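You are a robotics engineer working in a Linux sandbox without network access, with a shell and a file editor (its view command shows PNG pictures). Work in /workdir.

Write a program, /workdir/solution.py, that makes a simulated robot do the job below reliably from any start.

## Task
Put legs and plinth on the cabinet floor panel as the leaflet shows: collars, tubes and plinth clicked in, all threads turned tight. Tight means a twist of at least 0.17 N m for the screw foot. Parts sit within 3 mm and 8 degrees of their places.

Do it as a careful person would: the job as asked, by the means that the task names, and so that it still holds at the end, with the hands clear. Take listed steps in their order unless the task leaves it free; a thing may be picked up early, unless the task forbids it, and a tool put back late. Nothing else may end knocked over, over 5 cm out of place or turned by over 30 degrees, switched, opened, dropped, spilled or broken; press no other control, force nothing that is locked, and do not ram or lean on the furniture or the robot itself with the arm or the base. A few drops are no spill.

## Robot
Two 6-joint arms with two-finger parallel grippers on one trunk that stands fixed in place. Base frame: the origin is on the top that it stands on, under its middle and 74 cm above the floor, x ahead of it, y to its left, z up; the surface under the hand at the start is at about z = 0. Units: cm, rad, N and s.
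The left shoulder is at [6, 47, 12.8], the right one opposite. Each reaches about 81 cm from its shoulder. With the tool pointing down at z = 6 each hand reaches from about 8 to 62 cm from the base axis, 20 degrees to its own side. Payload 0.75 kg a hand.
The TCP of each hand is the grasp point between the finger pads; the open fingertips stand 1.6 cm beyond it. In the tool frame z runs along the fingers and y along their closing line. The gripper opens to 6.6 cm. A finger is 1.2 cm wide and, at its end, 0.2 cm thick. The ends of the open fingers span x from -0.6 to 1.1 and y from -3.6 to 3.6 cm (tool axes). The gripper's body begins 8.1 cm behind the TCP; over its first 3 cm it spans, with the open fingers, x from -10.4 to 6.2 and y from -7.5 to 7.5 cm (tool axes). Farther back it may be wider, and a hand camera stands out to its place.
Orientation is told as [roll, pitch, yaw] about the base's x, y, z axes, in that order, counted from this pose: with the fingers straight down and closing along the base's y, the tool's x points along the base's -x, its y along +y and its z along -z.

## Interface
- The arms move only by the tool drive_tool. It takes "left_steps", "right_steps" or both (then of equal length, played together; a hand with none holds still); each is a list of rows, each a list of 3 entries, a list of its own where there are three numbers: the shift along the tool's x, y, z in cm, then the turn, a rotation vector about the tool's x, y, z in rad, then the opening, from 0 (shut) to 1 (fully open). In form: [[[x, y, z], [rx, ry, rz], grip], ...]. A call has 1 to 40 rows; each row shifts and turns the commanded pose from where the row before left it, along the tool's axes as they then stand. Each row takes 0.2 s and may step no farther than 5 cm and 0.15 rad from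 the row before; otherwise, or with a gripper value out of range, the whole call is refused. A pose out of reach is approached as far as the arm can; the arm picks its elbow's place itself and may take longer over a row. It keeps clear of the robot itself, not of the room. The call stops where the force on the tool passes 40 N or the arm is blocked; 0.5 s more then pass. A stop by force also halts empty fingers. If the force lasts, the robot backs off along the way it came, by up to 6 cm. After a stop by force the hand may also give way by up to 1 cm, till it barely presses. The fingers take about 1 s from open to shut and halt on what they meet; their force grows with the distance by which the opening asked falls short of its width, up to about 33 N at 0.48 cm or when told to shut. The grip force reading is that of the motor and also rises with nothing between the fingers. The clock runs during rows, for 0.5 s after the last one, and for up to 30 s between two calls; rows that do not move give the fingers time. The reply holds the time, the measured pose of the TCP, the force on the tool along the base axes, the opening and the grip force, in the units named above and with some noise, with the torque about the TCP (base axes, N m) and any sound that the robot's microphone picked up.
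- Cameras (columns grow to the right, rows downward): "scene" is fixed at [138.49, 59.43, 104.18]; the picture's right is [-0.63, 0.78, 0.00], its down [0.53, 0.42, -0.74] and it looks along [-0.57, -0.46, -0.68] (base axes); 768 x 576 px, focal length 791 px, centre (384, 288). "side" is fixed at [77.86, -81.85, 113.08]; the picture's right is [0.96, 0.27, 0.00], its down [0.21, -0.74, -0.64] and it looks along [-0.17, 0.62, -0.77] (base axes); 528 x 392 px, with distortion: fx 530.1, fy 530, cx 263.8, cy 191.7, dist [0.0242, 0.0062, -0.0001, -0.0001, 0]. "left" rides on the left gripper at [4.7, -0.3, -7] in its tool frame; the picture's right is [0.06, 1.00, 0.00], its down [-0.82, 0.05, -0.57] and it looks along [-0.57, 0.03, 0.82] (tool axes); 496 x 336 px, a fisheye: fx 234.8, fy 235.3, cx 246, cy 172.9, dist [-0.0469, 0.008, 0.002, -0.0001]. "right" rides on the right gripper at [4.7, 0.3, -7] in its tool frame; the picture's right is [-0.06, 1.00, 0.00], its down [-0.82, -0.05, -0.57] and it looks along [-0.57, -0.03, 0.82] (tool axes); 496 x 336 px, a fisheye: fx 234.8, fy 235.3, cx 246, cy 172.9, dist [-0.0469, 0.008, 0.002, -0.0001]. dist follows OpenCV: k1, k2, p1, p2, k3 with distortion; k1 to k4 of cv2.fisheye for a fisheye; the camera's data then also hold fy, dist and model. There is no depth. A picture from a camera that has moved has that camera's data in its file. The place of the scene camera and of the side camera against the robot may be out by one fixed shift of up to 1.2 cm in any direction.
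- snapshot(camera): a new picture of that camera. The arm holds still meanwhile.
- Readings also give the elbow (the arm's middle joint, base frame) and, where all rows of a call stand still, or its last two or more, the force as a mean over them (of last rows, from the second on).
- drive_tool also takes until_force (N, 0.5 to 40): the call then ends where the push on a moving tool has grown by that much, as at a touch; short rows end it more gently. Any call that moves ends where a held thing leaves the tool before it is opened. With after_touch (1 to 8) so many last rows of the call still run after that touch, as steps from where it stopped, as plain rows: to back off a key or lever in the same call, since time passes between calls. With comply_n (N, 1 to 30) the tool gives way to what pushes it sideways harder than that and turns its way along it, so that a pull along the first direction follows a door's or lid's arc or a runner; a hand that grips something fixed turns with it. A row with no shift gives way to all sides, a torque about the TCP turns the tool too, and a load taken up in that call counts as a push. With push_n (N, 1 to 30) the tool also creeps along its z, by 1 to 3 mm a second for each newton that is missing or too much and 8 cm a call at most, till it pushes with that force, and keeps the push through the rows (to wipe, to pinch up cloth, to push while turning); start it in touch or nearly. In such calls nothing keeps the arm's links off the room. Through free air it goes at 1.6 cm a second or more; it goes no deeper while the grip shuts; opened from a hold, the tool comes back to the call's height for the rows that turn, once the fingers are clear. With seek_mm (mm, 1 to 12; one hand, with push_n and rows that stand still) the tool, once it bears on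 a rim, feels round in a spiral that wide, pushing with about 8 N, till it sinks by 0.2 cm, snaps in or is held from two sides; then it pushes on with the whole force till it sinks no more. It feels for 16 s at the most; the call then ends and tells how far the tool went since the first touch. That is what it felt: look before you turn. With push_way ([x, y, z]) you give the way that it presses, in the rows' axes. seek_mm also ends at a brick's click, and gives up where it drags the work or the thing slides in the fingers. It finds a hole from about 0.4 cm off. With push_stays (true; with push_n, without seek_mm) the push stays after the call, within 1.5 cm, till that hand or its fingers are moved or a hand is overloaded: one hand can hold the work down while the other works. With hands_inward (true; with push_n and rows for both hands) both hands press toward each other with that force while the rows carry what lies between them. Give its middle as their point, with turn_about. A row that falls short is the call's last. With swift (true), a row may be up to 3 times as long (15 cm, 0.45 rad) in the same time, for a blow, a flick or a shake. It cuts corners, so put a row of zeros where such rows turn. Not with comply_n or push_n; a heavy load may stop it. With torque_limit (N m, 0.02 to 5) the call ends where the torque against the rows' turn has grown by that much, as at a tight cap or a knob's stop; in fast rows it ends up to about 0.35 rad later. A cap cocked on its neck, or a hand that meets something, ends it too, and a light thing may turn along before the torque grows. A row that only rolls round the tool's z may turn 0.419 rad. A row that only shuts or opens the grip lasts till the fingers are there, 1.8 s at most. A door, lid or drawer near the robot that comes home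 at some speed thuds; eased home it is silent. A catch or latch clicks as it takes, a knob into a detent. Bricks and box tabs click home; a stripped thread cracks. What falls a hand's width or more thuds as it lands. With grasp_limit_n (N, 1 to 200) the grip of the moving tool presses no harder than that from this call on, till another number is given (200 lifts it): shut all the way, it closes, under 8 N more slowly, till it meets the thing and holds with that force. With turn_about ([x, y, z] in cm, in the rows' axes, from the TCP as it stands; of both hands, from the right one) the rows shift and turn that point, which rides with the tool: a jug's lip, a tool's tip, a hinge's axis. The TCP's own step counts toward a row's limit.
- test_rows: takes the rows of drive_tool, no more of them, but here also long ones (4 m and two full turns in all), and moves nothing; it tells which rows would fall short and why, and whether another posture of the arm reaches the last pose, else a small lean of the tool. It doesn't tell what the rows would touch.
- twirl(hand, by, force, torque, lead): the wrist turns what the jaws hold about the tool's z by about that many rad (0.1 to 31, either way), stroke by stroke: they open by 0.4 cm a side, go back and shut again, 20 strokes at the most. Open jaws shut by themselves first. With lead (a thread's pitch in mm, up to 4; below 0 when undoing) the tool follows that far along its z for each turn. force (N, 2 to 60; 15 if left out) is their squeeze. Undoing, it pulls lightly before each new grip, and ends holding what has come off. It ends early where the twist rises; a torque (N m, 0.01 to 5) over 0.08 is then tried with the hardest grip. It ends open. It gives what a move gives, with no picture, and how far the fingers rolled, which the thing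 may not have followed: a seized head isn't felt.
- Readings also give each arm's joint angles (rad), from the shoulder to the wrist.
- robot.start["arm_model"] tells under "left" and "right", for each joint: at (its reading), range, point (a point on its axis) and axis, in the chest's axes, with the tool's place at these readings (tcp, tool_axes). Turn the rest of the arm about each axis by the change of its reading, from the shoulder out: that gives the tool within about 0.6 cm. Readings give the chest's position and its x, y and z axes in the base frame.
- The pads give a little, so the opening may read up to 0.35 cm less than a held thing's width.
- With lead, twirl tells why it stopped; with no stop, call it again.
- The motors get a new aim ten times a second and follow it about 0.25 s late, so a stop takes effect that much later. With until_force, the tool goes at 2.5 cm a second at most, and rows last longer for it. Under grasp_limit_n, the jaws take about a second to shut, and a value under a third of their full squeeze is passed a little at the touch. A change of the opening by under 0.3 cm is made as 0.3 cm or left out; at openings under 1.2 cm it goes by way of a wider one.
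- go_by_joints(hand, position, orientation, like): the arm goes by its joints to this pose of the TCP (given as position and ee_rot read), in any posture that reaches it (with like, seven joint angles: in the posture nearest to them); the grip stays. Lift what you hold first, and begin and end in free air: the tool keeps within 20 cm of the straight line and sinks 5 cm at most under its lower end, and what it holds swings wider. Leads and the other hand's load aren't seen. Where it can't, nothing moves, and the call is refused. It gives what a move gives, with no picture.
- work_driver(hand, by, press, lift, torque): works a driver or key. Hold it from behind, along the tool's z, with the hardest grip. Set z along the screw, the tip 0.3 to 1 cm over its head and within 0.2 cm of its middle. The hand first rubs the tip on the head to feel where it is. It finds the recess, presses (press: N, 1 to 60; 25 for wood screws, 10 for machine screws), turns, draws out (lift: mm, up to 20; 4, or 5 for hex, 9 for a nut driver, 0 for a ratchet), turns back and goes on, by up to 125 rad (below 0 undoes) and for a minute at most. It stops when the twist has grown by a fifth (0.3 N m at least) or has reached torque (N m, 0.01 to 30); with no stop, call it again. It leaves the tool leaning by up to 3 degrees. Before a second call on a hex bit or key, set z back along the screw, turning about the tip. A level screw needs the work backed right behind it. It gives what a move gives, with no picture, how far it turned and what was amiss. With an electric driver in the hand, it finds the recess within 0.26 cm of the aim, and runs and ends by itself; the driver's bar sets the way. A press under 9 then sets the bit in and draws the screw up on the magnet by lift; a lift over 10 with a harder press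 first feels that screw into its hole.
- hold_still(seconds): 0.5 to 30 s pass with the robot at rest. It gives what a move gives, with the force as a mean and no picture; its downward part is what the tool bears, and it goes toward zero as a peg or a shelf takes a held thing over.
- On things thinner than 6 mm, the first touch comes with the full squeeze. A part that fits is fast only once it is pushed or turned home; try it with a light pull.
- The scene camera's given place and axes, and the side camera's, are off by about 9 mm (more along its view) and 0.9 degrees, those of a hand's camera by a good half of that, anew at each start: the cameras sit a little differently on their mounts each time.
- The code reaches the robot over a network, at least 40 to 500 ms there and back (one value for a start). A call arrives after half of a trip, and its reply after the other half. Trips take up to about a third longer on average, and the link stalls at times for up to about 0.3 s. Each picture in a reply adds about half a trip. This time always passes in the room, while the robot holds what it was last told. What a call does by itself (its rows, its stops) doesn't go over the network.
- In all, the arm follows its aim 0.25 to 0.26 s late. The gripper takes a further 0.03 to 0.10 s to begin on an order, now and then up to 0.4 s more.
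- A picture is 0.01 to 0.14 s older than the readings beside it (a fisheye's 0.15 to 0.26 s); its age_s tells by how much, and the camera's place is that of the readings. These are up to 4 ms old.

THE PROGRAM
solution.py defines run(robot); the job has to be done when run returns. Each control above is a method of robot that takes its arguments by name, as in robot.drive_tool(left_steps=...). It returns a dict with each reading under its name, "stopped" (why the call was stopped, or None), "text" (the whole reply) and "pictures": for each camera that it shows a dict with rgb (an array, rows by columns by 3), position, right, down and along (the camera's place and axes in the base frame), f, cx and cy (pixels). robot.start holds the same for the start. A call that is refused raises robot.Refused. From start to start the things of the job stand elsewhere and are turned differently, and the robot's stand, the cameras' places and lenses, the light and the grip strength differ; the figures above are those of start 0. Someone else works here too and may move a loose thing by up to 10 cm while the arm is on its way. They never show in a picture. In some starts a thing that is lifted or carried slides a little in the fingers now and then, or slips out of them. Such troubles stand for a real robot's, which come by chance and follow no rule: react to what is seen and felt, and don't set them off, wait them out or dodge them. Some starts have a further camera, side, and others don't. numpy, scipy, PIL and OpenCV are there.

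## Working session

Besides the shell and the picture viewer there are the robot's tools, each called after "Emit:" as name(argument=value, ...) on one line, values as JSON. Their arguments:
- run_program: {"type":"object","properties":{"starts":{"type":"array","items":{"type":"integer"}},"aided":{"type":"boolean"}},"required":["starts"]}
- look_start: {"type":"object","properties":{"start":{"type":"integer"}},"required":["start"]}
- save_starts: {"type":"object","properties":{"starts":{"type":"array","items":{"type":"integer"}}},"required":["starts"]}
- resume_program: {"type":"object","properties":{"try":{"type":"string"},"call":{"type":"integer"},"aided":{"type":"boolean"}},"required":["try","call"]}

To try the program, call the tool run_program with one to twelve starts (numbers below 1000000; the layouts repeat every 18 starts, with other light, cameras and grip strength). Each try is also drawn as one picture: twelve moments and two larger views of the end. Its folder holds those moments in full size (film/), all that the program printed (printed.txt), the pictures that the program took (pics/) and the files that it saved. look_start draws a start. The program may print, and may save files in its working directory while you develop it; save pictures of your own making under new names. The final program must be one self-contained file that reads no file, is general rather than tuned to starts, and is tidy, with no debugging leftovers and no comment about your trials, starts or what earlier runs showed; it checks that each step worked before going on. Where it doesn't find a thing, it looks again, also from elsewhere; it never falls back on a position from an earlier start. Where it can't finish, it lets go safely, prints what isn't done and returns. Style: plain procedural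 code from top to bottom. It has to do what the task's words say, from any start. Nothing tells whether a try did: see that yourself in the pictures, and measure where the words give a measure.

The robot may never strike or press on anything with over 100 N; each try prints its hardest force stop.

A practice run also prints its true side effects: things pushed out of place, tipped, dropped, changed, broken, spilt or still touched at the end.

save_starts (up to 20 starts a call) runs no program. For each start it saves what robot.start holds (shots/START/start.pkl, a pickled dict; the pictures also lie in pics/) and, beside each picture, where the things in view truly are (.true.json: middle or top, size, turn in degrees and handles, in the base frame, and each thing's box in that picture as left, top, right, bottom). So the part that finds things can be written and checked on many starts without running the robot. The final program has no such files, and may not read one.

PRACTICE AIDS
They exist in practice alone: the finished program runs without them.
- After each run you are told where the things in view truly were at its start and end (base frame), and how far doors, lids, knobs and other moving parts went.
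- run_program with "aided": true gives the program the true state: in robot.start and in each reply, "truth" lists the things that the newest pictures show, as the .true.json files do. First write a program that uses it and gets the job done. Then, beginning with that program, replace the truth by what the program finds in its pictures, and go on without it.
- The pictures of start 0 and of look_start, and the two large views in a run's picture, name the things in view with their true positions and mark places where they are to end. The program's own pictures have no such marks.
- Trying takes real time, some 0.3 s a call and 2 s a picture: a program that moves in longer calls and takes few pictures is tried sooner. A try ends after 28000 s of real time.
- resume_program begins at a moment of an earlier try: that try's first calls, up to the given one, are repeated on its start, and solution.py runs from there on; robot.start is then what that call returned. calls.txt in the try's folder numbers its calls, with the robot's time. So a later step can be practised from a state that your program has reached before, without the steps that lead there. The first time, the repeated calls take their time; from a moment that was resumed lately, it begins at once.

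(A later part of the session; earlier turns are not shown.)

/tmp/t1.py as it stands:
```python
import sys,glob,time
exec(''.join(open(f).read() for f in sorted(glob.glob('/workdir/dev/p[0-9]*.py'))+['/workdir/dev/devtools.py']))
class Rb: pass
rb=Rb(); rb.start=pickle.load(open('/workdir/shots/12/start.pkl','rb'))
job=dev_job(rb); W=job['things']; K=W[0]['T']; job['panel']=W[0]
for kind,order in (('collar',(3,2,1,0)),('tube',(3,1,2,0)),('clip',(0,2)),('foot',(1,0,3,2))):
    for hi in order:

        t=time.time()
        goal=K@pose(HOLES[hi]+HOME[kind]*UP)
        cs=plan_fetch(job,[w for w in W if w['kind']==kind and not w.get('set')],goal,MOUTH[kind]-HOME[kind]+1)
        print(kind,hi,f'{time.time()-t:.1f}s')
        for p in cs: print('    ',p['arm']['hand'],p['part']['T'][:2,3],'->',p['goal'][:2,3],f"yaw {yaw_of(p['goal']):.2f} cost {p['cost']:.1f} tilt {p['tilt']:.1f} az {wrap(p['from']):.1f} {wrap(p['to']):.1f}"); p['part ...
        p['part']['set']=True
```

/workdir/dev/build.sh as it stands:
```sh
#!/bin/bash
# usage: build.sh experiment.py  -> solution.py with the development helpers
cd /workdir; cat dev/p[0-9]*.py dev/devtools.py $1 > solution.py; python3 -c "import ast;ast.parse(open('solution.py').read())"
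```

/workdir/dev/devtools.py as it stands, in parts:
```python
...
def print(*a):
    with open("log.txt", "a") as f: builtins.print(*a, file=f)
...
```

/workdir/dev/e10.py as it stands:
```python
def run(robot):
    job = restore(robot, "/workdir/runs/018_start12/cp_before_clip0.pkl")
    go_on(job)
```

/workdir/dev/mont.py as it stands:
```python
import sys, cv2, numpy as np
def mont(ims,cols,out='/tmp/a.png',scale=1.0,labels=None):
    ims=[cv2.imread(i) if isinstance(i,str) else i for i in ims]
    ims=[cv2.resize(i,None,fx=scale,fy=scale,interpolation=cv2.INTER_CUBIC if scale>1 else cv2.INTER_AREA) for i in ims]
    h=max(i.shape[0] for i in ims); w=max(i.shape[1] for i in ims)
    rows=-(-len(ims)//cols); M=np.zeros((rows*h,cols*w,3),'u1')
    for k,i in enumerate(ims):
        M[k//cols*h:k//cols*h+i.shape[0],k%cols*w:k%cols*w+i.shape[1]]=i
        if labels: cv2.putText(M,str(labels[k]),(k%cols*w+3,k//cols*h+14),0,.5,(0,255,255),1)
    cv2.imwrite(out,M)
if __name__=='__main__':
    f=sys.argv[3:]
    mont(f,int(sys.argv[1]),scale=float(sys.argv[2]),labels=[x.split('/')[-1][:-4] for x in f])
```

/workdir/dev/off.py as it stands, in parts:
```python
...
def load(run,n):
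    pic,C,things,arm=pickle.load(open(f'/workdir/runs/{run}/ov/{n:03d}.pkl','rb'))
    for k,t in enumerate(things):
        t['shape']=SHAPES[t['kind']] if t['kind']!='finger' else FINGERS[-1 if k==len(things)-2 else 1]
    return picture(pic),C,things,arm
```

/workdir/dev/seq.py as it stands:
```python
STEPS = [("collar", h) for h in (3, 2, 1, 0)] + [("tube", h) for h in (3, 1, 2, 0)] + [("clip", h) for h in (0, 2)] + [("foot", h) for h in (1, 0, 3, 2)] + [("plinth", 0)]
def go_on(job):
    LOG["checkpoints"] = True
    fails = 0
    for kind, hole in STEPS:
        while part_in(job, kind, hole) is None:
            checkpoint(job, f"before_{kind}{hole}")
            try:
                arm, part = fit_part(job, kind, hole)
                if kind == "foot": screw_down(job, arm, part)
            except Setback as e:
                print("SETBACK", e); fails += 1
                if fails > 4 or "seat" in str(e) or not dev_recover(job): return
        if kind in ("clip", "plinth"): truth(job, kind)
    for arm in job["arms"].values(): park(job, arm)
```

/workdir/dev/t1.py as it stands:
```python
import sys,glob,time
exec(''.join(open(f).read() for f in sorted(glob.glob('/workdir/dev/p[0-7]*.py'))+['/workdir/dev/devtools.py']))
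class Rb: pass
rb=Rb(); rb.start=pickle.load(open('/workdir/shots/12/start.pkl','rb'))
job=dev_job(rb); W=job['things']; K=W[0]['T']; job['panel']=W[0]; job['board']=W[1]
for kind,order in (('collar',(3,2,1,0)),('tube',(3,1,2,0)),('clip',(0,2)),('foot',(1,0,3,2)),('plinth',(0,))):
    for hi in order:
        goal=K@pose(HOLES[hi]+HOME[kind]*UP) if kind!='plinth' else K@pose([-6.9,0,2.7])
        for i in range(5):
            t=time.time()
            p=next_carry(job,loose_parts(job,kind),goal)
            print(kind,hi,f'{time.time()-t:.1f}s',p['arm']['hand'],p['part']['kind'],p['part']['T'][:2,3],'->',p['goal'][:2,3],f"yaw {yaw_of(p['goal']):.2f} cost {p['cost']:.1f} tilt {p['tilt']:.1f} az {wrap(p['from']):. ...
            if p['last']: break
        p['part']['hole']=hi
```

```bash
cd /workdir; cat log.txt; rm log.txt; sed -i 's/^class Rb: pass/print=builtins.print\nclass Rb: pass/' dev/t1.py; python3 dev/summ.py runs/018_start12; tail -30 runs/018_start12/log.txt
```

```text
collar 3 4.5s right collar [ 43.3 -29.5] -> [55.7  0.5] yaw 0.00 cost 0.3 tilt 0.7 az 0.4 0.8
collar 3 0.6s left collar [55.7  0.5] -> [65.2 19. ] yaw 0.00 cost 0.2 tilt 0.7 az -0.8 -0.4
collar 2 22.6s right tube [ 51.1 -29.5] -> [ 42.7  -31.25] yaw 0.00 cost 0.0 tilt 0.2 az 0.4 0.4
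collar 2 5.0s right collar [ 58.9 -29.5] -> [55.7  0.5] yaw 0.00 cost 0.3 tilt 0.7 az 0.3 0.8
collar 2 0.7s left collar [55.7  0.5] -> [55.7 19. ] yaw 0.00 cost 0.2 tilt 0.7 az -0.8 -0.5
collar 1 16.7s right tube [ 58.9 -20.5] -> [ 56.7  -31.25] yaw 0.00 cost 0.5 tilt 0.3 az 0.5 0.3
collar 1 0.3s right collar [ 66.7 -20.5] -> [65.2 -8. ] yaw 0.00 cost 0.5 tilt 0.8 az 0.0 0.5
collar 0 14.8s right tube [ 43.3 -20.5] -> [ 60.2  -20.75] yaw 0.00 cost 0.1 tilt 0.3 az 0.7 0.4
collar 0 0.4s right collar [ 51.1 -20.5] -> [55.7 -8. ] yaw 0.00 cost 0.0 tilt 0.4 az 0.5 0.7
tube 3 5.4s right tube [ 42.7  -31.25] -> [51.7  0.5] yaw 0.00 cost 0.2 tilt 0.6 az 0.4 0.9
tube 3 0.5s left tube [51.7  0.5] -> [65.2 19. ] yaw 0.00 cost 0.2 tilt 0.6 az -0.9 -0.4
tube 1 0.3s right tube [ 56.7  -31.25] -> [65.2 -8. ] yaw 0.00 cost 0.5 tilt 0.9 az 0.3 0.7
tube 2 5.6s right tube [ 66.7 -29.5] -> [51.7  0.5] yaw 0.00 cost 0.2 tilt 0.6 az 0.3 0.9
tube 2 0.5s left tube [51.7  0.5] -> [55.7 19. ] yaw 0.00 cost 0.2 tilt 0.6 az -0.9 -0.5
tube 0 0.2s right tube [ 60.2  -20.75] -> [55.7 -8. ] yaw 0.00 cost 0.1 tilt 0.5 az 0.4 0.7
clip 0 7.1s left clip [64.5 31.7] -> [55.7  2.5] yaw 0.00 cost 0.5 tilt 0.6 az -0.5 -0.5
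clip 0 0.4s right clip [55.7  2.5] -> [55.7 -8. ] yaw 0.00 cost 1.9 tilt 0.8 az 0.4 0.4
clip 2 0.3s left clip [64.5 40.7] -> [55.7 19. ] yaw 0.00 cost 0.0 tilt 0.3 az -0.3 -0.3
foot 1 7.3s left foot [43.8 40.7] -> [55.7  4.5] yaw 0.00 cost 0.1 tilt 0.6 az -0.1 -0.7
foot 1 0.9s right foot [55.7  4.5] -> [65.2 -8. ] yaw 0.00 cost 1.0 tilt 0.9 az 0.5 0.7
foot 0 0.7s left foot [52.5 40.7] -> [55.7 -8. ] yaw 0.00 cost 1.3 tilt 1.1 az -0.9 -0.8
foot 3 0.5s left foot [43.8 31.7] -> [65.2 19. ] yaw 0.00 cost 0.5 tilt 0.7 az -1.0 -0.4
foot 2 0.4s left foot [52.5 31.7] -> [55.7 19. ] yaw 0.00 cost 0.0 tilt 0.3 az -0.3 -0.5
plinth 0 0.0s left plinth [44.1  5.5] -> [52.3  5.5] yaw 0.00 cost 1.0 tilt 0.5 az -1.6 -1.6
== runs/018_start12
   24 r collar ->(54,0) t0.6 w4.13 L(-2.7,1.4,-0)
   58 l collar ->(65,19) t0.6 w4.13 L(0.7,0.7,-2) L(-0.3,-0.2,-8) P1:14.9
  110 r tube   ->(43,-31) t0.2 w3.24 L(-1.3,-3.2,1)
  161 r collar ->(54,1) t0.6 !!SETBACK a collar is not where it was seen !!MOVED collar [ 58.9  -29.54   2.58] [61.5, -31.0, 2.6] yaw 89.0 tilt 0
  175 r collar ->(54,1) t0.6 w4.06 L(-1.3,-1.0,0)
  208 l collar ->(56,19) t0.6 w4.15 L(-1.0,0.8,-6) P1:26.2
  258 r tube   ->(60,-31) t0.2 w3.24 L(0.3,0.1,0)
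  308 r collar ->(65,-8) t0.8 w4.18 L(0.4,-1.6,-0) L(0.1,0.1,-5) P1:9.44
  362 r tube   ->(53,-28) t0.3 w3.29 L(-1.6,-2.6,1)
  401 r collar ->(56,-8) t0.6 w4.18 L(0.5,-0.3,-4) P1:17.8
  440 r tube   ->(52,0) t0.6 w3.24 L(-0.5,-0.6,1)
  473 l tube   ->(65,19) t0.6 w3.24 L(-2.3,0.8,-12) P1:23.2
  520 r tube   ->(65,-8) t0.8 w3.29 L(0.2,0.5,-6) P1:25.5
  570 r tube   ->(51,0) t0.6 w3.24 L(-0.2,-1.8,1)
  602 l tube   ->(55,19) t0.6 w3.24 L(-1.6,0.4,-11) P1:19.7
  647 r tube   ->(55,-8) t0.5 w3.19 L(-0.6,0.9,-2) L(1.5,0.1,-2) L(-0.2,1.2,-2) L(-0.3,-0.5,-1) L(2.0,1.6,-0) L(-0.6,0.8,-2) L(-0.1,0.7,-2) L(0.7,1.2,-2) L(0.6,-1.4,0) L(1.3,-0.4,-7) P1:15.8
  788 l clip   ->(55,2) t0.6 !!SETBACK a clip is not where it was seen
  816 l clip   ->(55,2) t0.6 !!SETBACK a clip is not where it was seen
  840 l clip   ->(55,2) t0.6 !!SETBACK a clip is not where it was seen
  866 l clip   ->(55,2) t0.6 !!SETBACK a clip is not where it was seentail: cannot open 'runs/018_start12/log.txt' for reading: No such file or directory
```

```bash
cd /workdir; cat dev/seq.py dev/e10.py > /tmp/e.py; dev/build.sh /tmp/e.py
```

```text
(no output)
```

Emit:
resume_program(try="018_start12", call=475, aided=true)

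```text
start 12: the program ran to its end; ended at 2197 s after 549 calls; force stops 1, the hardest at 40 N; side effects: none; picture: runs/020_start12/film.png
truly, at the start (base frame, cm): plinth clip middle [63.5, 31.7, 1.7], turned 90.0 degrees; plinth clip middle [63.5, 40.7, 1.7], turned 90.0 degrees; leg collar middle [66.7, -20.5, 2.6], turned 90.0 degrees; leg tube middle [66.7, -29.5, 5.0], turned 90.0 degrees; screw foot middle [52.5, 31.7, 3.0], turned 90.0 degrees; leg collar middle [58.9, -29.5, 2.6], turned 90.0 degrees; leg tube middle [58.9, -20.5, 5.0], turned 90.0 degrees; screw foot middle [43.8, 31.7, 3.0], turned 90.0 degrees; leg collar middle [51.1, -20.5, 2.6], turned 90.0 degrees; leg tube middle [51.1, -29.5, 5.0], turned 90.0 degrees; screw foot middle [52.5, 40.7, 3.0], turned 90.0 degrees; leg collar middle [43.3, -29.5, 2.6], turned 90.0 degrees; leg tube middle [43.3, -20.5, 5.0], turned 90.0 degrees; screw foot middle [43.8, 40.7, 3.0], turned 90.0 degrees; plinth middle [42.9, 5.5, 5.5], turned 90.0 degrees; leg leaflet middle [22.9, 2.3, 13.3], turned 89.0 degrees
truly, at the end (base frame, cm): plinth clip middle [49.3, -8.9, 5.9], turned 81.0 degrees; plinth clip middle [53.1, 17.8, 5.9], turned 81.0 degrees; leg collar middle [50.2, -9.0, 3.4], turned 119.0 degrees; leg tube middle [50.2, -9.0, 7.2], turned 104.0 degrees; screw foot middle [54.1, 17.7, 10.6], turned 73.0 degrees; leg collar middle [54.1, 17.7, 3.4], turned 119.0 degrees; leg tube middle [59.6, -10.4, 7.2], turned 81.0 degrees; screw foot middle [63.5, 16.3, 10.6], turned 83.0 degrees; leg collar middle [59.6, -10.4, 3.4], turned 90.0 degrees; leg tube middle [63.5, 16.3, 7.2], turned 128.0 degrees; screw foot middle [50.2, -9.0, 10.7], turned 176.0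 degrees; leg collar middle [63.5, 16.3, 3.4], turned 139.0 degrees; leg tube middle [54.1, 17.7, 7.2], turned 102.0 degrees; screw foot middle [59.6, -10.4, 10.6], turned 67.0 degrees; plinth middle [47.6, 5.0, 7.3], turned 82.0 degrees; grey kit board middle [54.9, 5.4, 1.6], turned 90.0 degrees
```

```bash
cd /workdir; python3 dev/summ.py runs/020_start12; grep -v "    trim" runs/020_start12/log.txt | cut -c1-220 | head -150
```

```text
== runs/020_start12
    0 l clip   ->(55,2) t0.6 w4.39 L(0.2,3.0,0)
  908 r clip   ->(55,-8) t0.8 w4.32 L(0.0,0.4,-1)
  951 l clip   ->(55,19) t0.3 w4.27 SLID[-0.15, 0.04, 0.09][0.0, -0.3, 2.5] L(-0.0,-0.7,-1)
  998 l foot   ->(57,4) t0.6 w5.02 L(1.3,-0.2,0)
 1036 r foot   ->(65,-8) t1.0 w5.02 L(-0.7,0.1,-3)
 1375 l foot   ->(50,-9) t0.9 w4.99 L(-0.4,-0.7,-9) !!SETBACK a foot is not in its tube
 1576 l foot   ->(64,15) t0.7 w5.02 L(-0.9,0.3,-13)
 1898 l foot   ->(54,18) t0.3 w4.99 L(-1.2,0.4,-9)
 2143 l plinth ->(49,5) t0.4 w1.15 L(1.5,-2.2,4) STOP P0:32.3
CHECKPOINT before_clip0 t 868.9
CARRY t=0 left clip [64.5  31.71  0.89] -> [55.49  2.41  2.7 ] {'cost': 0.49, 'tilt': 0.6, 'from': 5.76, 'to': 5.76}
  look #1 t=880.9 seen [470. 434.] change [-0.01 -0.01 -0.01] [0. 0. 0.]
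  look #2 t=883.4 seen [412. 364.] change [ 0.03 -0.   -0.02] [-0. -0.  0.]
  look #3 t=886.1 seen [253. 140.] change [-0.02  0.02 -0.  ] [ 0. -0.  0.]
  took clip 4.39 [154.  73.] [0.94 0.   1.79]
  look #4 t=899.5 seen [212. 203.] change [ 0.1   0.01 -0.02] [-0.1  0.  -0.1]
  refit #5 t=899.5 seen [175. 116.] change [ 0.05 -0.03  0.06] [ 0.5  0.2 -0.6]
  landed clip [0.02 0.3  0.04 0.01 0.01 0.01]
CARRY t=908.0 right clip [55.52  2.75  2.7 ] -> [55.47 -8.08  5.05] {'cost': 1.94, 'tilt': 0.8, 'from': 0.39, 'to': 0.39}
  look #6 t=917.5 seen [501. 434.] change [-0.02 -0.04 -0.03] [-0.  -0.2 -0. ]
  look #7 t=920.1 seen [499. 371.] change [ 0.   -0.    0.04] [ 0. -0. -0.]
  look #8 t=922.7 seen [357. 269.] change [0.01 0.02 0.03] [-0.   0.1 -0. ]
  took clip 4.32 [171.26 107.3 ] [1.05 0.   1.59]
  look #9 t=930.1 seen [325. 288.] change [ 0.    0.01 -0.01] [-0.  0. -0.]
  refit #10 t=930.1 seen [125.  93.] change [ 0.14  0.04 -0.01] [0.  0.1 0.1]
CHECKPOINT clip0_0 t 932.4
  landed clip [ 0.    0.04 -0.07 -0.01  0.01  0.01]
  pushed [-0.04 -0.03 -1.06 -0.01  0.02  0.01] [5.8, 5.5, 7.2]
  lowered [ 0.06 -0.06  0.34 -0.   -0.   -0.  ]
  lowered [ 0.01  0.01  0.23  0.   -0.   -0.  ]
  look #11 t=943.2 seen [241. 195.] change [ 0.    0.   -0.01] [-0. -0. -0.]
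  refit #12 t=943.2 seen [131.  44.] change [0.05 0.02 0.02] [ 0.8 -2.   0.5]
  clip off -0.46165932601333504 [ 0.06 -0.    0.22  0.02 -0.04  0.01]
  look #13 t=946.7 seen [393. 232.] change [ 0.    0.01 -0.03] [-0.  0.  0.]
  refit #14 t=946.7 seen [145.  57.] change [ 0.02 -0.02  0.06] [0.  0.  1.9]
  clip is [ 0.02 -0.02  0.06 -0.   -0.    0.04]
   TRUTH plinth clip [54.4, -8.2, 5.9] yaw 91.0 tilt 0
   TRUTH plinth clip [63.5, 40.7, 1.7] yaw 90.0 tilt 0
CHECKPOINT before_clip2 t 952.4
CARRY t=950.7 left clip [64.48 40.75  0.9 ] -> [55.46 18.95  5.08] {'cost': 0.05, 'tilt': 0.3, 'from': 6.02, 'to': 6.02}
  look #15 t=959.3 seen [266. 232.] change [-0.04  0.01  0.01] [-0. -0. -0.]
  look #16 t=961.9 seen [276. 219.] change [-0.02  0.    0.03] [ 0.  0. -0.]
  look #17 t=964.2 seen [219. 149.] change [ 0.01 -0.01  0.  ] [ 0.  0. -0.]
  took clip 4.27 [178. 122.] [0.38 0.   1.92]
  look #18 t=973.3 seen [462. 443.] change [ 0.02 -0.    0.02] [ 0. -0. -0.]
  refit #19 t=973.3 seen [203. 129.] change [-0.15  0.04  0.09] [ 0.  -0.3  2.5]
CHECKPOINT clip2_0 t 975.5
  landed clip [-0.   -0.07 -0.09  0.    0.01 -0.  ]
  pushed [ 0.01 -0.05 -0.12  0.    0.01 -0.  ] [-0.1, -0.7, 15.9]
  pushed [-0.14 -0.   -2.07  0.02  0.04 -0.  ] [8.0, -3.0, 6.2]
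  lowered [ 0.02 -0.01  0.11  0.    0.01  0.  ]
  lowered [ 0.03 -0.01  0.1   0.    0.01  0.  ]
  look #20 t=990.5 seen [253. 235.] change [ 0.03  0.   -0.03] [-0.   0.1 -0. ]
  refit #21 t=990.5 seen [135.  70.] change [-0.    0.02  0.02] [0.3 0.7 0.2]
  clip off -0.25635340634842 [0.07 0.03 0.07 0.01 0.02 0.  ]
  look #22 t=993.8 seen [422. 329.] change [-0.01 -0.02 -0.01] [0.1 0.  0. ]
  refit #23 t=993.8 seen [163. 122.] change [ 0.02  0.01 -0.02] [ 0.   0.  -0.3]
  clip is [ 0.02  0.01 -0.02 -0.   -0.   -0.  ]
   TRUTH plinth clip [54.4, -8.2, 5.9] yaw 91.0 tilt 0
   TRUTH plinth clip [54.5, 18.9, 5.9] yaw 90.0 tilt 0
CHECKPOINT before_foot1 t 999.5
CARRY t=997.8 left foot [43.86 40.73  0.9 ] -> [57.43  4.39  2.71] {'cost': 0.15, 'tilt': 0.6, 'from': 6.15, 'to': 5.63}
  look #24 t=1011.0 seen [432. 391.] change [0.03 0.02 0.04] [-0. -0. -0.]
  look #25 t=1013.7 seen [356. 291.] change [-0.01  0.02  0.01] [-0.  0. -0.]
  look #26 t=1016.3 seen [243. 168.] change [-0.02 -0.02  0.01] [-0.  0. -0.]
  took foot 5.02 [55. 37.] [ 2.43 -0.    3.77]
  look #27 t=1027.0 seen [351. 308.] change [ 0.02  0.02 -0.01] [-0.   0.1 -0.1]
  refit #28 t=1027.0 seen [66. 52.] change [ 0.07 -0.04  0.05] [-0.7 -1.   0. ]
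  landed foot [ 0.13 -0.02  0.02  0.    0.   -0.  ]
CARRY t=1036.0 right foot [57.54  4.39  2.71] -> [64.9  -8.13  8.6 ] {'cost': 1.06, 'tilt': 1.0, 'from': 0.92, 'to': 0.65}
  look #29 t=1045.1 seen [437. 366.] change [-0.04 -0.03 -0.06] [ 0.  -0.1  0.1]
  look #30 t=1047.6 seen [368. 307.] change [0.02 0.   0.04] [ 0.  -0.1 -0. ]
  look #31 t=1050.1 seen [307. 258.] change [-0.02  0.02 -0.04] [-0.1 -0.1 -0. ]
  fill foot [54.55 23.11] 754 754
  took foot 5.02 [54.55 23.11] [3.36 0.   2.86]
  look #32 t=1059.2 seen [155. 137.] change [0.01 0.03 0.04] [0.  0.  0.1]
  refit #33 t=1059.2 seen [79. 49.] change [ 0.18  0.13 -0.03] [ 1.1 -1.7 -0. ]
CHECKPOINT foot1_0 t 1061.2
  landed foot [-0.07  0.01 -0.31 -0.    0.01  0.  ]
  pushed [-0.04  0.   -1.01 -0.01  0.02 -0.  ] [-7.1, -3.4, 2.1]
  lowered [-0.06  0.01 -0.06 -0.01  0.01  0.  ]
  lowered [-0.04  0.02 -0.05 -0.    0.01  0.  ]
  strokes right 0.8 [1.04 0.12]
  look #34 t=1078.5 seen [229. 214.] change [-0.01  0.    0.02] [-0.1 -0.  -0. ]
  refit #35 t=1078.5 seen [63. 55.] change [ 0.   -0.   -0.01] [-0.  0. -0.]
  look #36 t=1083.3 seen [310. 260.] change [0.   0.02 0.04] [-0.   0.2 -0. ]
  refit #37 t=1083.3 seen [59. 32.] change [-0.01 -0.01 -0.03] [ 0. -0. -0.]
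  stroke 6 5.06 5.06 [0.44, -0.22, 0.23] [-23.9, -21.6, -0.6] [ 0.1  -0.01 -0.39 -0.   -0.    0.01]
  look #38 t=1095.1 seen [305. 254.] change [0.01 0.02 0.  ] [-0.1  0.  -0. ]
  refit #39 t=1095.1 seen [61. 26.] change [-0.   -0.01 -0.03] [ 0. -0. -0.]
  fill foot [61.16 26.16] 694 694
  height 0.834
  stroke 6 5.11 5.09 [0.33, -0.07, 0.21] [-14.3, -14.9, -0.3] [ 0.07 -0.02 -0.1   0.   -0.01  0.01]
  look #40 t=1106.8 seen [302. 257.] change [ 0.01  0.02 -0.01] [-0.  0. -0.]
  refit #41 t=1106.8 seen [61. 27.] change [-0.   -0.01 -0.02] [ 0. -0. -0.]
  fill foot [61.3  27.24] 697 697
  height 0.814
  stroke 6 5.14 5.06 [0.26, -0.17, 0.21] [-23.7, -21.7, 0.3] [ 0.01  0.01 -0.25  0.   -0.   -0.  ]
  look #42 t=1118.5 seen [296. 246.] change [0.01 0.01 0.02] [-0. -0.  0.]
  refit #43 t=1118.5 seen [60. 28.] change [-0.   -0.01 -0.04] [ 0. -0. -0.]
  fill foot [59.88 27.73] 684 684
  height 0.771
  stroke 6 5.11 5.09 [0.26, -0.33, 0.26] [-18.0, -16.9, -0.5] [ 0.07  0.01 -0.38  0.    0.    0.  ]
  look #44 t=1130.4 seen [302. 254.] change [0.01 0.01 0.  ] [-0.  0.  0.]
  refit #45 t=1130.4 seen [62. 29.] change [-0.01 -0.01 -0.02] [ 0. -0. -0.]
  fill foot [62.01 28.89] 682 682
  height 0.749
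  stroke 6 5.14 5.06 [0.24, -0.24, 0.25] [-20.3, -20.1, -0.5] [ 0.06 -0.02 -0.29 -0.   -0.   -0.  ]
  look #46 t=1142.1 seen [302. 249.] change [0.   0.   0.01] [0. 0. 0.]
  refit #47 t=1142.1 seen [61. 29.] change [-0.01 -0.01 -0.05] [ 0. -0. -0.]
  fill foot [60.95 28.88] 678 676
  height 0.697
  stroke 6 5.11 5.11 [0.39, -0.21, 0.25] [-19.8, -19.9, -0.7] [ 0.08 -0.   -0.35 -0.    0.01  0.01]
  look #48 t=1153.8 seen [299. 248.] change [ 0.    0.01 -0.01] [-0.  0.  0.]
  refit #49 t=1153.8 seen [58. 23.] change [-0.   -0.01 -0.06] [ 0. -0. -0.]
  fill foot [57.84 22.72] 670 670
  height 0.639
  stroke 6 5.09 5.09 [0.46, -0.18, 0.26] [-20.4, -20.7, -0.3] [ 0.01  0.07 -0.09  0.   -0.01  0.01]
  look #50 t=1165.7 seen [300. 247.] change [0.01 0.01 0.01] [0. 0. 0.]
  refit #51 t=1165.7 seen [61. 34.] change [-0.02 -0.01 -0.02] [ 0. -0. -0.]
  height 0.62
  stroke 6 5.04 5.04 [0.44, -0.13, 0.26] [-21.6, -20.8, 0.0] [-0.02  0.12 -0.46 -0.    0.    0.01]
  look #52 t=1177.4 seen [301. 249.] change [0.01 0.01 0.01] [0. 0. 0.]
  refit #53 t=1177.4 seen [62. 31.] change [-0.01 -0.01 -0.05] [ 0. -0. -0.]
  height 0.568
  stroke 6 5.09 5.09 [0.44, -0.2, 0.3] [-18.3, -20.0, -0.3] [-0.05  0.13 -0.39 -0.    0.01  0.01]
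  look #54 t=1189.0 seen [297. 239.] change [0.02 0.01 0.01] [0. 0. 0.]
  refit #55 t=1189.0 seen [62. 29.] change [-0.01 -0.01 -0.04] [ 0. -0. -0.]
  fill foot [61.51 29.37] 678 678
  height 0.524
  stroke 6 5.11 5.06 [0.39, -0.19, 0.29] [-15.8, -18.0, 0.5] [ 0.08  0.08 -0.21  0.    0.01  0.  ]
  look #56 t=1200.7 seen [299. 243.] change [ 0.01  0.01 -0.01] [-0. -0.  0.]
  refit #57 t=1200.7 seen [56. 23.] change [-0.   -0.01 -0.04] [ 0. -0. -0.]
  fill foot [56.09 22.94] 661 657
  height 0.483
  stroke 6 5.11 5.11 [0.33, -0.2, 0.31] [-18.3, -18.2, 0.0] [ 0.1   0.14 -0.26 -0.    0.   -0.  ]
  look #58 t=1213.3 seen [300. 244.] change [0.02 0.01 0.01] [0. 0. 0.]
  refit #59 t=1213.3 seen [59. 29.] change [-0.01 -0.   -0.03] [ 0. -0. -0.]
  fill foot [59.11 28.96] 674 674
  height 0.454
  stroke 6 5.09 5.09 [0.43, -0.16, 0.31] [-17.7, -20.0, 0.4] [ 0.07  0.18 -0.31  0.    0.01  0.01]
  look #60 t=1226.0 seen [303. 241.] change [-0.01  0.01  0.02] [-0.  0. -0.]
  refit #61 t=1226.0 seen [61. 36.] change [-0.01 -0.02 -0.04] [ 0. -0. -0.]
  height 0.417
  stroke 6 5.04 5.04 [0.35, -0.14, 0.28] [-21.7, -21.6, -1.2] [ 0.11  0.3  -0.43  0.   -0.    0.01]
  look #62 t=1238.5 seen [324. 263.] change [-0.06  0.01 -0.  ] [-0.   0.  -0.1]
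  refit #63 t=1238.5 seen [58. 32.] change [-0.01 -0.01 -0.05] [ 0. -0. -0.]
  height 0.364
  stroke 6 4.99 4.97 [0.34, -0.1, 0.33] [-17.9, -20.1, 0.4] [ 0.08  0.43 -0.27  0.    0.    0.01]
  look #64 t=1251.6 seen [316. 272.] change [-0.02  0.02 -0.01] [-0.  0. -0.]
  refit #65 t=1251.6 seen [56. 35.] change [-0.01 -0.01 -0.01] [ 0. -0.  0.]
  height 0.351
  stroke 6 4.97 4.99 [0.27, -0.18, 0.33] [-0.2, -6.7, -0.8] [-0.46  0.67 -0.31  0.    0.01  0.02]
  look #66 t=1264.9 seen [347. 292.] change [-0.03  0.03  0.01] [-0.  0.  0.]
  refit #67 t=1264.9 seen [57. 28.] change [-0.01 -0.   -0.01] [ 0. -0. -0.]
  fill foot [56.62 27.81] 707 707
  height 0.336
  stroke 6 5.04 5.06 [0.36, -0.22, 0.38] [-7.9, -13.5, -1.3] [-0.07  0.07 -0.42 -0.    0.01 -0.  ]
  look #68 t=1277.8 seen [352. 285.] change [-0.    0.   -0.04] [ 0. -0. -0.]
```

View /workdir/runs/020_start12/film.png

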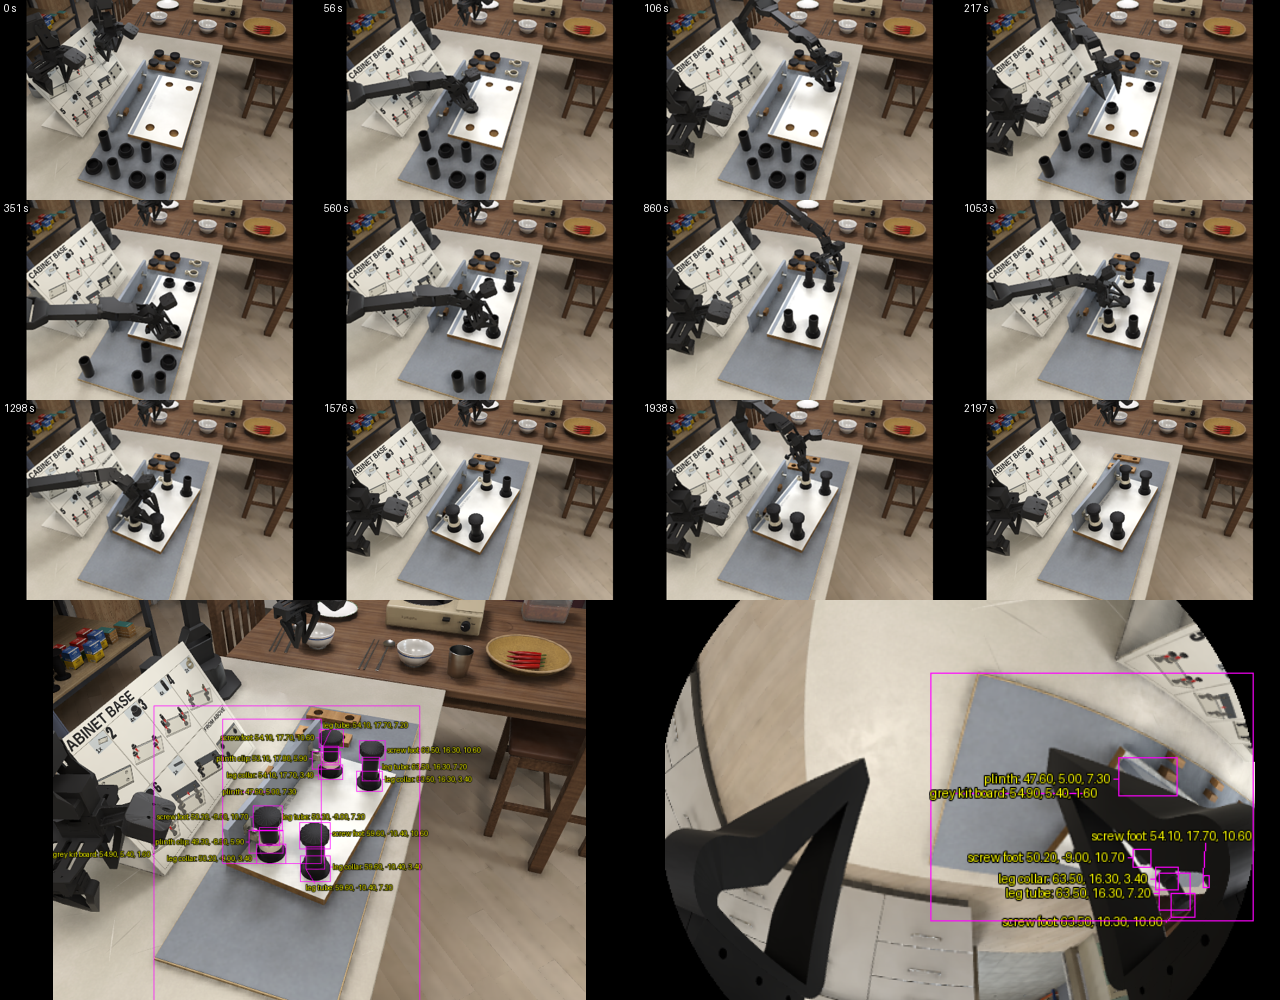

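```bash
cd /workdir; grep -E "stroke|height|tight|SETBACK|MOVED|CARRY|CHECKPOINT" runs/020_start12/log.txt | sed -n '42,400p' | awk '/height/{printf " h=%s\n",$2; next} /stroke /{printf "%s", $0; next} {print}' | cut -c1-200; sed -n '/CARRY t=2143/,$p' runs/020_start12/log.txt | cut -c1-260
```

```text
 h=0.336
  stroke 6 5.04 5.06 [0.36, -0.22, 0.38] [-7.9, -13.5, -1.3] [-0.07  0.07 -0.42 -0.    0.01 -0.  ] h=0.229
  stroke 6 5.14 5.06 [0.47, -0.15, 0.33] [-11.8, -14.9, -0.6] [ 0.14 -0.07 -0.32  0.    0.01  0.  ] h=0.166
  stroke 6 5.09 5.09 [0.38, -0.12, 0.3] [-12.4, -15.1, -0.3] [ 0.24 -0.07 -0.36 -0.    0.   -0.  ] h=0.096
  stroke 6 5.16 5.09 [0.44, -0.22, 0.31] [-12.7, -15.6, -0.8] [ 0.22 -0.08 -0.39 -0.    0.01  0.01] h=0.093
  stroke 6 5.09 5.09 [0.32, -0.24, 0.35] [-8.9, -14.1, 0.5] [ 0.08 -0.07 -0.26 -0.    0.01 -0.  ] h=0.023
  stroke 6 5.06 5.06 [0.37, -0.21, 0.5] [-11.7, -15.8, -0.1] [ 0.23 -0.06 -0.26  0.    0.01 -0.  ] h=0.01
  stroke 6 5.11 5.14 [0.3, -0.07, 0.45] [-14.7, -16.8, -0.6] [ 0.4  -0.09 -0.21  0.01  0.   -0.  ] h=0.019
  stroke 14 5.06 5.09 [0.35, -0.08, 0.68] [-14.5, -18.2, -0.4] [ 0.35 -0.07 -0.26  0.02  0.01 -0.01]  tight 14 0.38000000000000006 0.014
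CHECKPOINT before_foot0 t 1376.4
CARRY t=1375.1 left foot [52.53 40.68  0.9 ] -> [50.21 -9.29  8.6 ] {'cost': 0.82, 'tilt': 0.9, 'from': 5.76, 'to': 5.5}
CHECKPOINT foot0_0 t 1404.6
  strokes right 0.5 [ 1.79 -0.31]
  stroke 6 5.09 5.06 [0.42, -0.2, 0.25] [-12.4, -17.1, 0.4] [ 0.13 -0.04 -0.28  0.    0.01 -0.  ] h=0.773
  stroke 6 5.11 5.11 [0.3, -0.25, 0.27] [-11.7, -18.0, 0.2] [ 0.06 -0.03 -0.39 -0.    0.02 -0.  ] h=0.664
  stroke 6 5.11 5.06 [0.36, -0.19, 0.28] [-10.2, -16.7, 0.3] [ 0.15 -0.09 -0.4   0.    0.02 -0.  ] h=0.557
  stroke 6 5.11 5.14 [0.4, -0.23, 0.27] [-10.8, -18.3, 0.3] [-0.    0.11 -0.34  0.    0.02 -0.  ] h=0.475
  stroke 6 5.09 5.09 [0.35, -0.24, 0.24] [-11.3, -17.4, 0.1] [ 0.12 -0.03 -0.41 -0.    0.02 -0.  ] h=0.353
  stroke 6 5.14 5.06 [0.4, -0.27, 0.24] [-12.7, -18.3, -0.8] [ 0.26 -0.07 -0.38 -0.    0.01 -0.  ] h=0.257
  stroke 6 5.14 5.09 [0.31, -0.24, 0.29] [-10.1, -16.7, -1.0] [ 0.14 -0.03 -0.42 -0.    0.02  0.  ] h=0.139
  stroke 6 5.11 5.06 [0.42, -0.28, 0.24] [-12.6, -18.1, 0.0] [ 0.17 -0.05 -0.4  -0.    0.01  0.  ]SETBACK a foot is not in its tube
CHECKPOINT before_foot3 t 1577.3
CARRY t=1575.6 left foot [43.8  31.72  0.89] -> [64.44 15.15  8.62] {'cost': 0.46, 'tilt': 0.7, 'from': 5.24, 'to': 6.02}
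CHECKPOINT foot3_0 t 1600.5
  strokes left 0.8 [ 0.22 -1.22]
  stroke 6 5.11 5.11 [0.05, -0.27, 0.23] [-30.5, 9.9, 0.4] [ 0.02 -0.04 -0.23 -0.   -0.    0.01] h=0.828
  stroke 6 5.09 5.11 [0.05, -0.27, 0.24] [-29.4, 9.2, -1.0] [ 0.04  0.02 -0.14 -0.   -0.    0.  ] h=0.783
  stroke 6 5.06 5.04 [0.05, -0.26, 0.21] [-28.5, 9.9, 0.1] [ 0.06  0.04 -0.16 -0.01 -0.    0.01] h=0.742
  stroke 6 5.11 5.11 [0.05, -0.27, 0.23] [-29.2, 9.3, 0.1] [ 0.02  0.07 -0.11 -0.01 -0.    0.01] h=0.63
  stroke 6 5.11 5.11 [0.13, -0.21, 0.24] [-31.2, 10.0, -0.3] [ 0.05  0.02 -0.19 -0.    0.    0.01] h=0.584
  stroke 6 5.06 5.06 [0.11, -0.21, 0.23] [-30.0, 7.9, -0.9] [ 0.13  0.04 -0.14 -0.    0.    0.01] h=0.528
  stroke 6 5.11 5.06 [0.1, -0.22, 0.24] [-28.3, 8.0, 0.2] [ 0.08 -0.12 -0.05 -0.   -0.    0.  ] h=0.432
  stroke 6 5.11 5.11 [0.07, -0.25, 0.25] [-27.1, 7.9, -0.1] [ 0.11  0.11 -0.1  -0.    0.    0.01] h=0.379
  stroke 6 5.09 5.06 [0.13, -0.29, 0.25] [-27.4, 7.4, -0.5] [ 0.08  0.09 -0.02  0.    0.    0.01] h=0.331
  stroke 6 5.09 5.09 [0.12, -0.24, 0.23] [-25.8, 8.1, 0.4] [ 0.09  0.01 -0.05  0.    0.    0.01] h=0.257
  stroke 6 5.11 5.09 [0.08, -0.17, 0.21] [-26.5, 7.4, 0.6] [ 0.03 -0.07 -0.12 -0.    0.    0.01] h=0.173
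  stroke 6 5.09 5.11 [0.11, -0.19, 0.22] [-23.1, 6.4, -0.9] [ 0.02 -0.13 -0.1   0.    0.01  0.01] h=0.117
  stroke 6 5.09 5.04 [0.13, -0.19, 0.27] [-25.7, 8.1, 0.6] [ 0.02  0.01 -0.1  -0.    0.01  0.  ] h=0.082
  stroke 6 5.11 5.14 [0.02, -0.2, 0.38] [-23.4, 6.5, -0.6] [-0.01  0.09 -0.08  0.   -0.   -0.  ] h=0.049
  stroke 6 5.11 5.09 [0.04, -0.21, 0.42] [-23.8, 5.9, 0.1] [ 0.04  0.04 -0.15  0.01  0.   -0.  ] h=0.037
  stroke 6 5.09 5.09 [0.05, -0.23, 0.37] [-23.3, 6.4, -0.1] [ 0.04 -0.   -0.08  0.01 -0.    0.  ] h=0.002
  stroke 6 5.14 5.11 [0.06, -0.25, 0.41] [-24.8, 6.8, -0.8] [ 0.02  0.09 -0.07  0.   -0.   -0.  ] h=0.004
  stroke 14 5.09 5.04 [0.01, -0.24, 0.7] [-23.5, 5.5, 0.1] [ 0.06  0.05 -0.04  0.01 -0.01 -0.02]  tight 14 0.45999999999999996 0.005
CHECKPOINT before_foot2 t 1899.7
CARRY t=1898.4 left foot [52.46 31.77  0.89] -> [54.34 17.5   8.62] {'cost': 0.01, 'tilt': 0.3, 'from': 6.02, 'to': 5.89}
CHECKPOINT foot2_0 t 1918.3
  strokes left 0.4 [ 0.49 -1.6 ]
  stroke 6 5.14 5.14 [0.02, -0.33, 0.16] [-26.0, 9.6, 0.1] [ 0.19 -0.02  0.11  0.   -0.    0.01] h=0.777
  stroke 6 5.09 5.09 [0.02, -0.4, 0.2] [-27.7, 12.7, -0.9] [ 0.15 -0.22 -0.05 -0.01  0.    0.01] h=0.661
  stroke 6 5.06 5.06 [-0.01, -0.29, 0.17] [-27.4, 11.8, -0.7] [ 0.17 -0.21  0.04 -0.    0.    0.  ] h=0.562
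  stroke 6 5.14 5.11 [0.0, -0.33, 0.16] [-23.9, 10.5, -1.2] [ 0.14 -0.14 -0.05  0.    0.    0.  ] h=0.485
  stroke 6 5.11 5.11 [0.07, -0.39, 0.17] [-27.1, 12.3, -0.2] [ 0.15 -0.31 -0.06 -0.01  0.   -0.  ] h=0.389
  stroke 6 5.06 5.06 [0.04, -0.37, 0.14] [-26.1, 12.5, 0.0] [ 0.1  -0.35 -0.03 -0.01 -0.   -0.  ] h=0.278
  stroke 6 5.14 5.11 [0.01, -0.34, 0.13] [-22.9, 9.3, 0.4] [ 0.14 -0.23  0.   -0.    0.01 -0.  ] h=0.185
  stroke 6 5.11 5.11 [0.05, -0.5, 0.16] [-22.8, 11.1, 0.5] [ 0.11 -0.46  0.   -0.01  0.01  0.  ] h=0.066
  stroke 6 5.06 5.11 [-0.01, -0.2, 0.42] [-22.4, 9.3, -0.3] [ 0.19 -0.25 -0.04 -0.    0.   -0.02] h=-0.019
  stroke 6 5.06 5.14 [-0.03, -0.22, 0.22] [-18.0, 6.8, -0.4] [ 0.24 -0.36 -0.05  0.    0.01 -0.01] h=-0.022
  stroke 6 5.11 5.14 [0.01, -0.3, 0.22] [-21.3, 8.7, 0.8] [ 0.25 -0.21 -0.05  0.    0.   -0.  ] h=-0.026
  stroke 14 5.09 5.06 [0.01, -0.39, 0.51] [-21.4, 8.2, 0.1] [ 0.27 -0.28 -0.07  0.    0.   -0.02]  tight 14 0.33999999999999997 -0.022
CHECKPOINT before_plinth0 t 2144.0
CARRY t=2142.7 left plinth [44.06  5.5   3.6 ] -> [48.84  4.7   5.4 ] {'cost': 0.8, 'tilt': 0.4, 'from': 4.71, 'to': 4.71}
CHECKPOINT plinth0_0 t 2160.3
```

```bash
cd /workdir; sed -n '/^CARRY t=2142/,$p' runs/020_start12/log.txt | cut -c1-300; python3 - <<'E'
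import pickle,glob,numpy as np
np.set_printoptions(precision=2,suppress=True)
for f in sorted(glob.glob('/workdir/runs/020_start12/ov/*.pkl'))[30::4]:
    pic,C,things,arm=pickle.load(open(f,'rb')); T=things[0]['T']
    print(f[-7:-4],T[:3,3],round(np.degrees(np.arctan2(T[1,0],T[0,0])),1), end=' | ')
E
```

```text
CARRY t=2142.7 left plinth [44.06  5.5   3.6 ] -> [48.84  4.7   5.4 ] {'cost': 0.8, 'tilt': 0.4, 'from': 4.71, 'to': 4.71}
  look #187 t=2147.3 seen [216. 184.] change [ 0.08 -0.08 -0.04] [ 0.   0.2 -0.1]
  look #188 t=2149.7 seen [182. 141.] change [-0.02 -0.01 -0.01] [ 0.  0. -0.]
  look #189 t=2152.0 seen [131. 101.] change [-0.01 -0.    0.01] [-0.  0. -0.]
    trim [ 0.09 -0.11  0.17] [ 0.5  0.3 -0.1]
  took plinth 1.15 [18.02 10.83] [2.03 2.2  5.53]
  look #190 t=2158.2 seen [160. 145.] change [ 0.    0.01 -0.03] [ 0. -0.  0.]
  refit #191 t=2158.2 seen [22. 16.] change [-0.04 -0.14 -0.13] [-1.7  0.2  0.1]
CHECKPOINT plinth0_0 t 2160.3
    trim [ 0.19 -0.23 -0.  ] [-0.6  0.2  0. ]
    trim [ 0.11  0.06 -0.  ] [ 0.   0.4 -0.1]
    trim [-0.14  0.04  0.  ] [0.  1.1 0.2]
    trim [ 0.19 -0.12  0.  ] [-0.3  0.2 -0.3]
    trim [-0.02  0.07  0.  ] [0.1 0.9 0.1]
  landed plinth [ 0.15 -0.22  0.4  -0.01 -0.02 -0.  ]
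  pushed [ 0.13 -0.11  0.02 -0.01 -0.02 -0.  ] [3.4, -3.0, 3.2]
  pushed [-0.08  0.14 -0.83  0.01 -0.    0.  ] [-13.4, 9.8, -2.8]
  lowered [-0.12  0.09  0.03 -0.01 -0.01  0.01]
  press [-0.13  0.11  0.03] [ 5.82 -5.77 10.99]
  press [-0.14  0.16  0.04] [-15.19  12.53  -1.34]
  press [-0.12  0.19  0.  ] [ 3.71 -3.43 15.04]
  press [-0.14  0.23 -0.02] [-8.86  7.39 12.84]
  drive t 2179.5 [46.57  5.44 11.28] F [10.4, -10.0, 26.6] w 1.15  ['heard: snap']
  press [-0.1   0.17 -0.13] [ 11.22 -11.52  27.37]
  press [-0.11  0.17 -0.12] [ 0.43 -1.47 19.65]
  press [-0.11  0.19 -0.15] [ 1.   -1.58 25.27]
  drive t 2184.1 [46.54  5.44 11.33] F [-8.7, 7.0, -3.1] w 1.15 stopped in row 4 (left hand): the force on the tool passed its limit at 40 N (the readings []
  pressed 0 [-0.12  0.19 -0.08] [7.91, -8.4, 32.39]
   TRUTH plinth clip [49.3, -8.9, 5.9] yaw 81.0 tilt 0
   TRUTH plinth clip [53.1, 17.8, 5.9] yaw 81.0 tilt 0
   TRUTH plinth [47.6, 5.0, 7.3] yaw 82.0 tilt 0
031 [58.95  5.38  2.71] -0.1 | 035 [58.92  5.33  2.71] -0.4 | 039 [58.86  5.29  2.71] -0.6 | 043 [58.68  5.21  2.71] -1.1 | 047 [58.55  5.16  2.71] -1.5 | 051 [58.34  5.03  2.71] -2.1 | 055 [57.93  4.8   2.71] -3.3 | 059 [57.6   4.62  2.71] -4.2 | 063 [56.81  4.32  2.71] -6.3 | 067 [56.05  3.45  2.71] -10.4 | 071 [56.16  3.33  2.71] -10.7 | 075 [56.16  3.31  2.71] -10.7 | 079 [56.15  3.34  2.71] -10.7 | 083 [56.15  3.33  2.71] -10.7 | 087 [56.17  3.27  2.71] -10.6 | 091 [56.15  3.25  2.71] -10.7 | 095 [56.08  3.19  2.71] -10.7 | 099 [56.05  3.05  2.71] -10.7 | 103 [56.03  3.05  2.71] -10.6 | 107 [56.03  3.01  2.71] -10.7 | 111 [56.    2.99  2.71] -10.6 | 115 [56.14  2.97  2.71] -10.4 | 119 [56.19  2.89  2.71] -10.1 | 123 [56.15  2.98  2.71] -9.8 | 127 [56.08  3.14  2.71] -9.6 | 131 [55.95  3.29  2.71] -9.2 | 135 [55.78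  3.42  2.71] -8.4 | 139 [55.76  3.54  2.71] -8.3 | 143 [55.88  3.52  2.7 ] -8.3 | 147 [55.85  3.56  2.7 ] -8.4 | 151 [55.83  3.61  2.7 ] -8.7 | 155 [55.77  3.73  2.71] -8.7 | 159 [55.83  3.7   2.7 ] -8.6 | 163 [55.82  3.62  2.7 ] -8.9 | 167 [55.84  3.62  2.7 ] -8.8 | 171 [55.84  3.59  2.7 ] -8.8 | 175 [55.84  3.59  2.7 ] -8.9 | 179 [55.82  3.62  2.7 ] -8.8 | 183 [55.71  3.72  2.7 ] -8.6 | 187 [55.65  3.78  2.7 ] -8.4 | 191 [55.66  3.78  2.7 ] -8.4 | 
```

```bash
cd /workdir; grep -n -B6 -A3 "SETBACK" runs/020_start12/log.txt | cut -c1-200; n=$(grep -B4 SETBACK runs/020_start12/log.txt | grep -o "refit #[0-9]*" | tail -1 | tr -dc 0-9); echo $n; python3 dev/mont.py 2 0.65 runs/020_start12/ov/${n}_refit.jpg runs/020_start12/ov/065_refit.jpg runs/020_start12/ov/189_look.jpg runs/020_start12/ov/191_refit.jpg runs/020_start12/ov/012_refit.jpg runs/020_start12/ov/014_refit.jpg; grep -E "press|snap" runs/018_start12/printed.txt | cut -c1-120 | head -24
```

```text
260-  refit #106 t=1549.9 seen [58. 30.] change [ 0.   -0.01 -0.12] [0. 0. 0.]
261-  height 0.139
262-  stroke 6 5.11 5.06 [0.42, -0.28, 0.24] [-12.6, -18.1, 0.0] [ 0.17 -0.05 -0.4  -0.    0.01  0.  ]
263-  look #107 t=1567.0 seen [540. 372.] change [ 0.   -0.   -0.02] [-0.  0.  0.]
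264-  refit #108 t=1567.0 seen [57. 27.] change [ 0.01 -0.01 -0.08] [0. 0. 0.]
265-  fill foot [57. 27.] 903 647
266:SETBACK a foot is not in its tube
267-   recover: width 6.58 at [49.74 -9.57 13.33]
268-CHECKPOINT before_foot3 t 1577.3
269-CARRY t=1575.6 left foot [43.8  31.72  0.89] -> [64.44 15.15  8.62] {'cost': 0.46, 'tilt': 0.7, 'from': 5.24, 'to': 6.02}
108
  press [0.05 0.   0.21] [-18.27   8.14   5.75]
  drive t 104.5 [65.14 19.01  5.41] F [10.4, -6.2, 16.2] w 4.1  ['heard: snap']
  pressed 1 [ 0.04 -0.04  0.06] [9.55, -5.12, 14.93]
  press [ 0.05 -0.03  0.15] [-7.45  5.19  9.04]
  press [ 0.05 -0.03  0.14] [-5.18  2.99 11.26]
  press [ 0.05 -0.03  0.13] [ 0.93 -0.67 15.85]
  press [ 0.06 -0.03  0.11] [ 1.18 -0.32 18.  ]
  press [ 0.04 -0.04  0.1 ] [ 5.75 -3.46 20.96]
  press [-0.01 -0.01  0.08] [-0.6   1.23 21.5 ]
  drive t 251.7 [55.6  19.09  5.48] F [9.6, -4.8, 28.0] w 4.15  ['heard: snap']
  pressed 1 [-0.02  0.02 -0.02] [8.55, -4.02, 26.24]
  press [0.03 0.04 0.07] [2.04 1.44 7.93]
  press [0.02 0.05 0.07] [-3.09 -1.67  7.14]
  drive t 355.8 [64.74 -8.32  5.42] F [-6.3, -3.8, 9.2] w 4.18  ['heard: snap']
  pressed 1 [ 0.    0.01 -0.05] [-0.04, 1.06, 9.44]
  press [0.03 0.05 0.1 ] [-0.85 -0.41  6.41]
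  press [0.01 0.03 0.08] [ 4.63  4.28 10.97]
  press [-0.   -0.01  0.09] [-4.67 -3.74  9.28]
  press [-0.01 -0.02  0.04] [ 1.86  2.07 14.73]
  drive t 433.9 [55.27 -8.29  5.17] F [-2.3, -1.8, 18.3] w 4.18  ['heard: snap']
  pressed 1 [-0.03 -0.02 -0.05] [-1.55, -0.79, 17.83]
  press [0.03 0.   0.21] [-13.72   6.04   4.85]
  press [0.04 0.03 0.13] [-10.98   5.16  10.21]
  drive t 514.0 [65.18 18.85 10.48] F [12.0, -6.1, 22.5] w 3.22  ['heard: snap']
```

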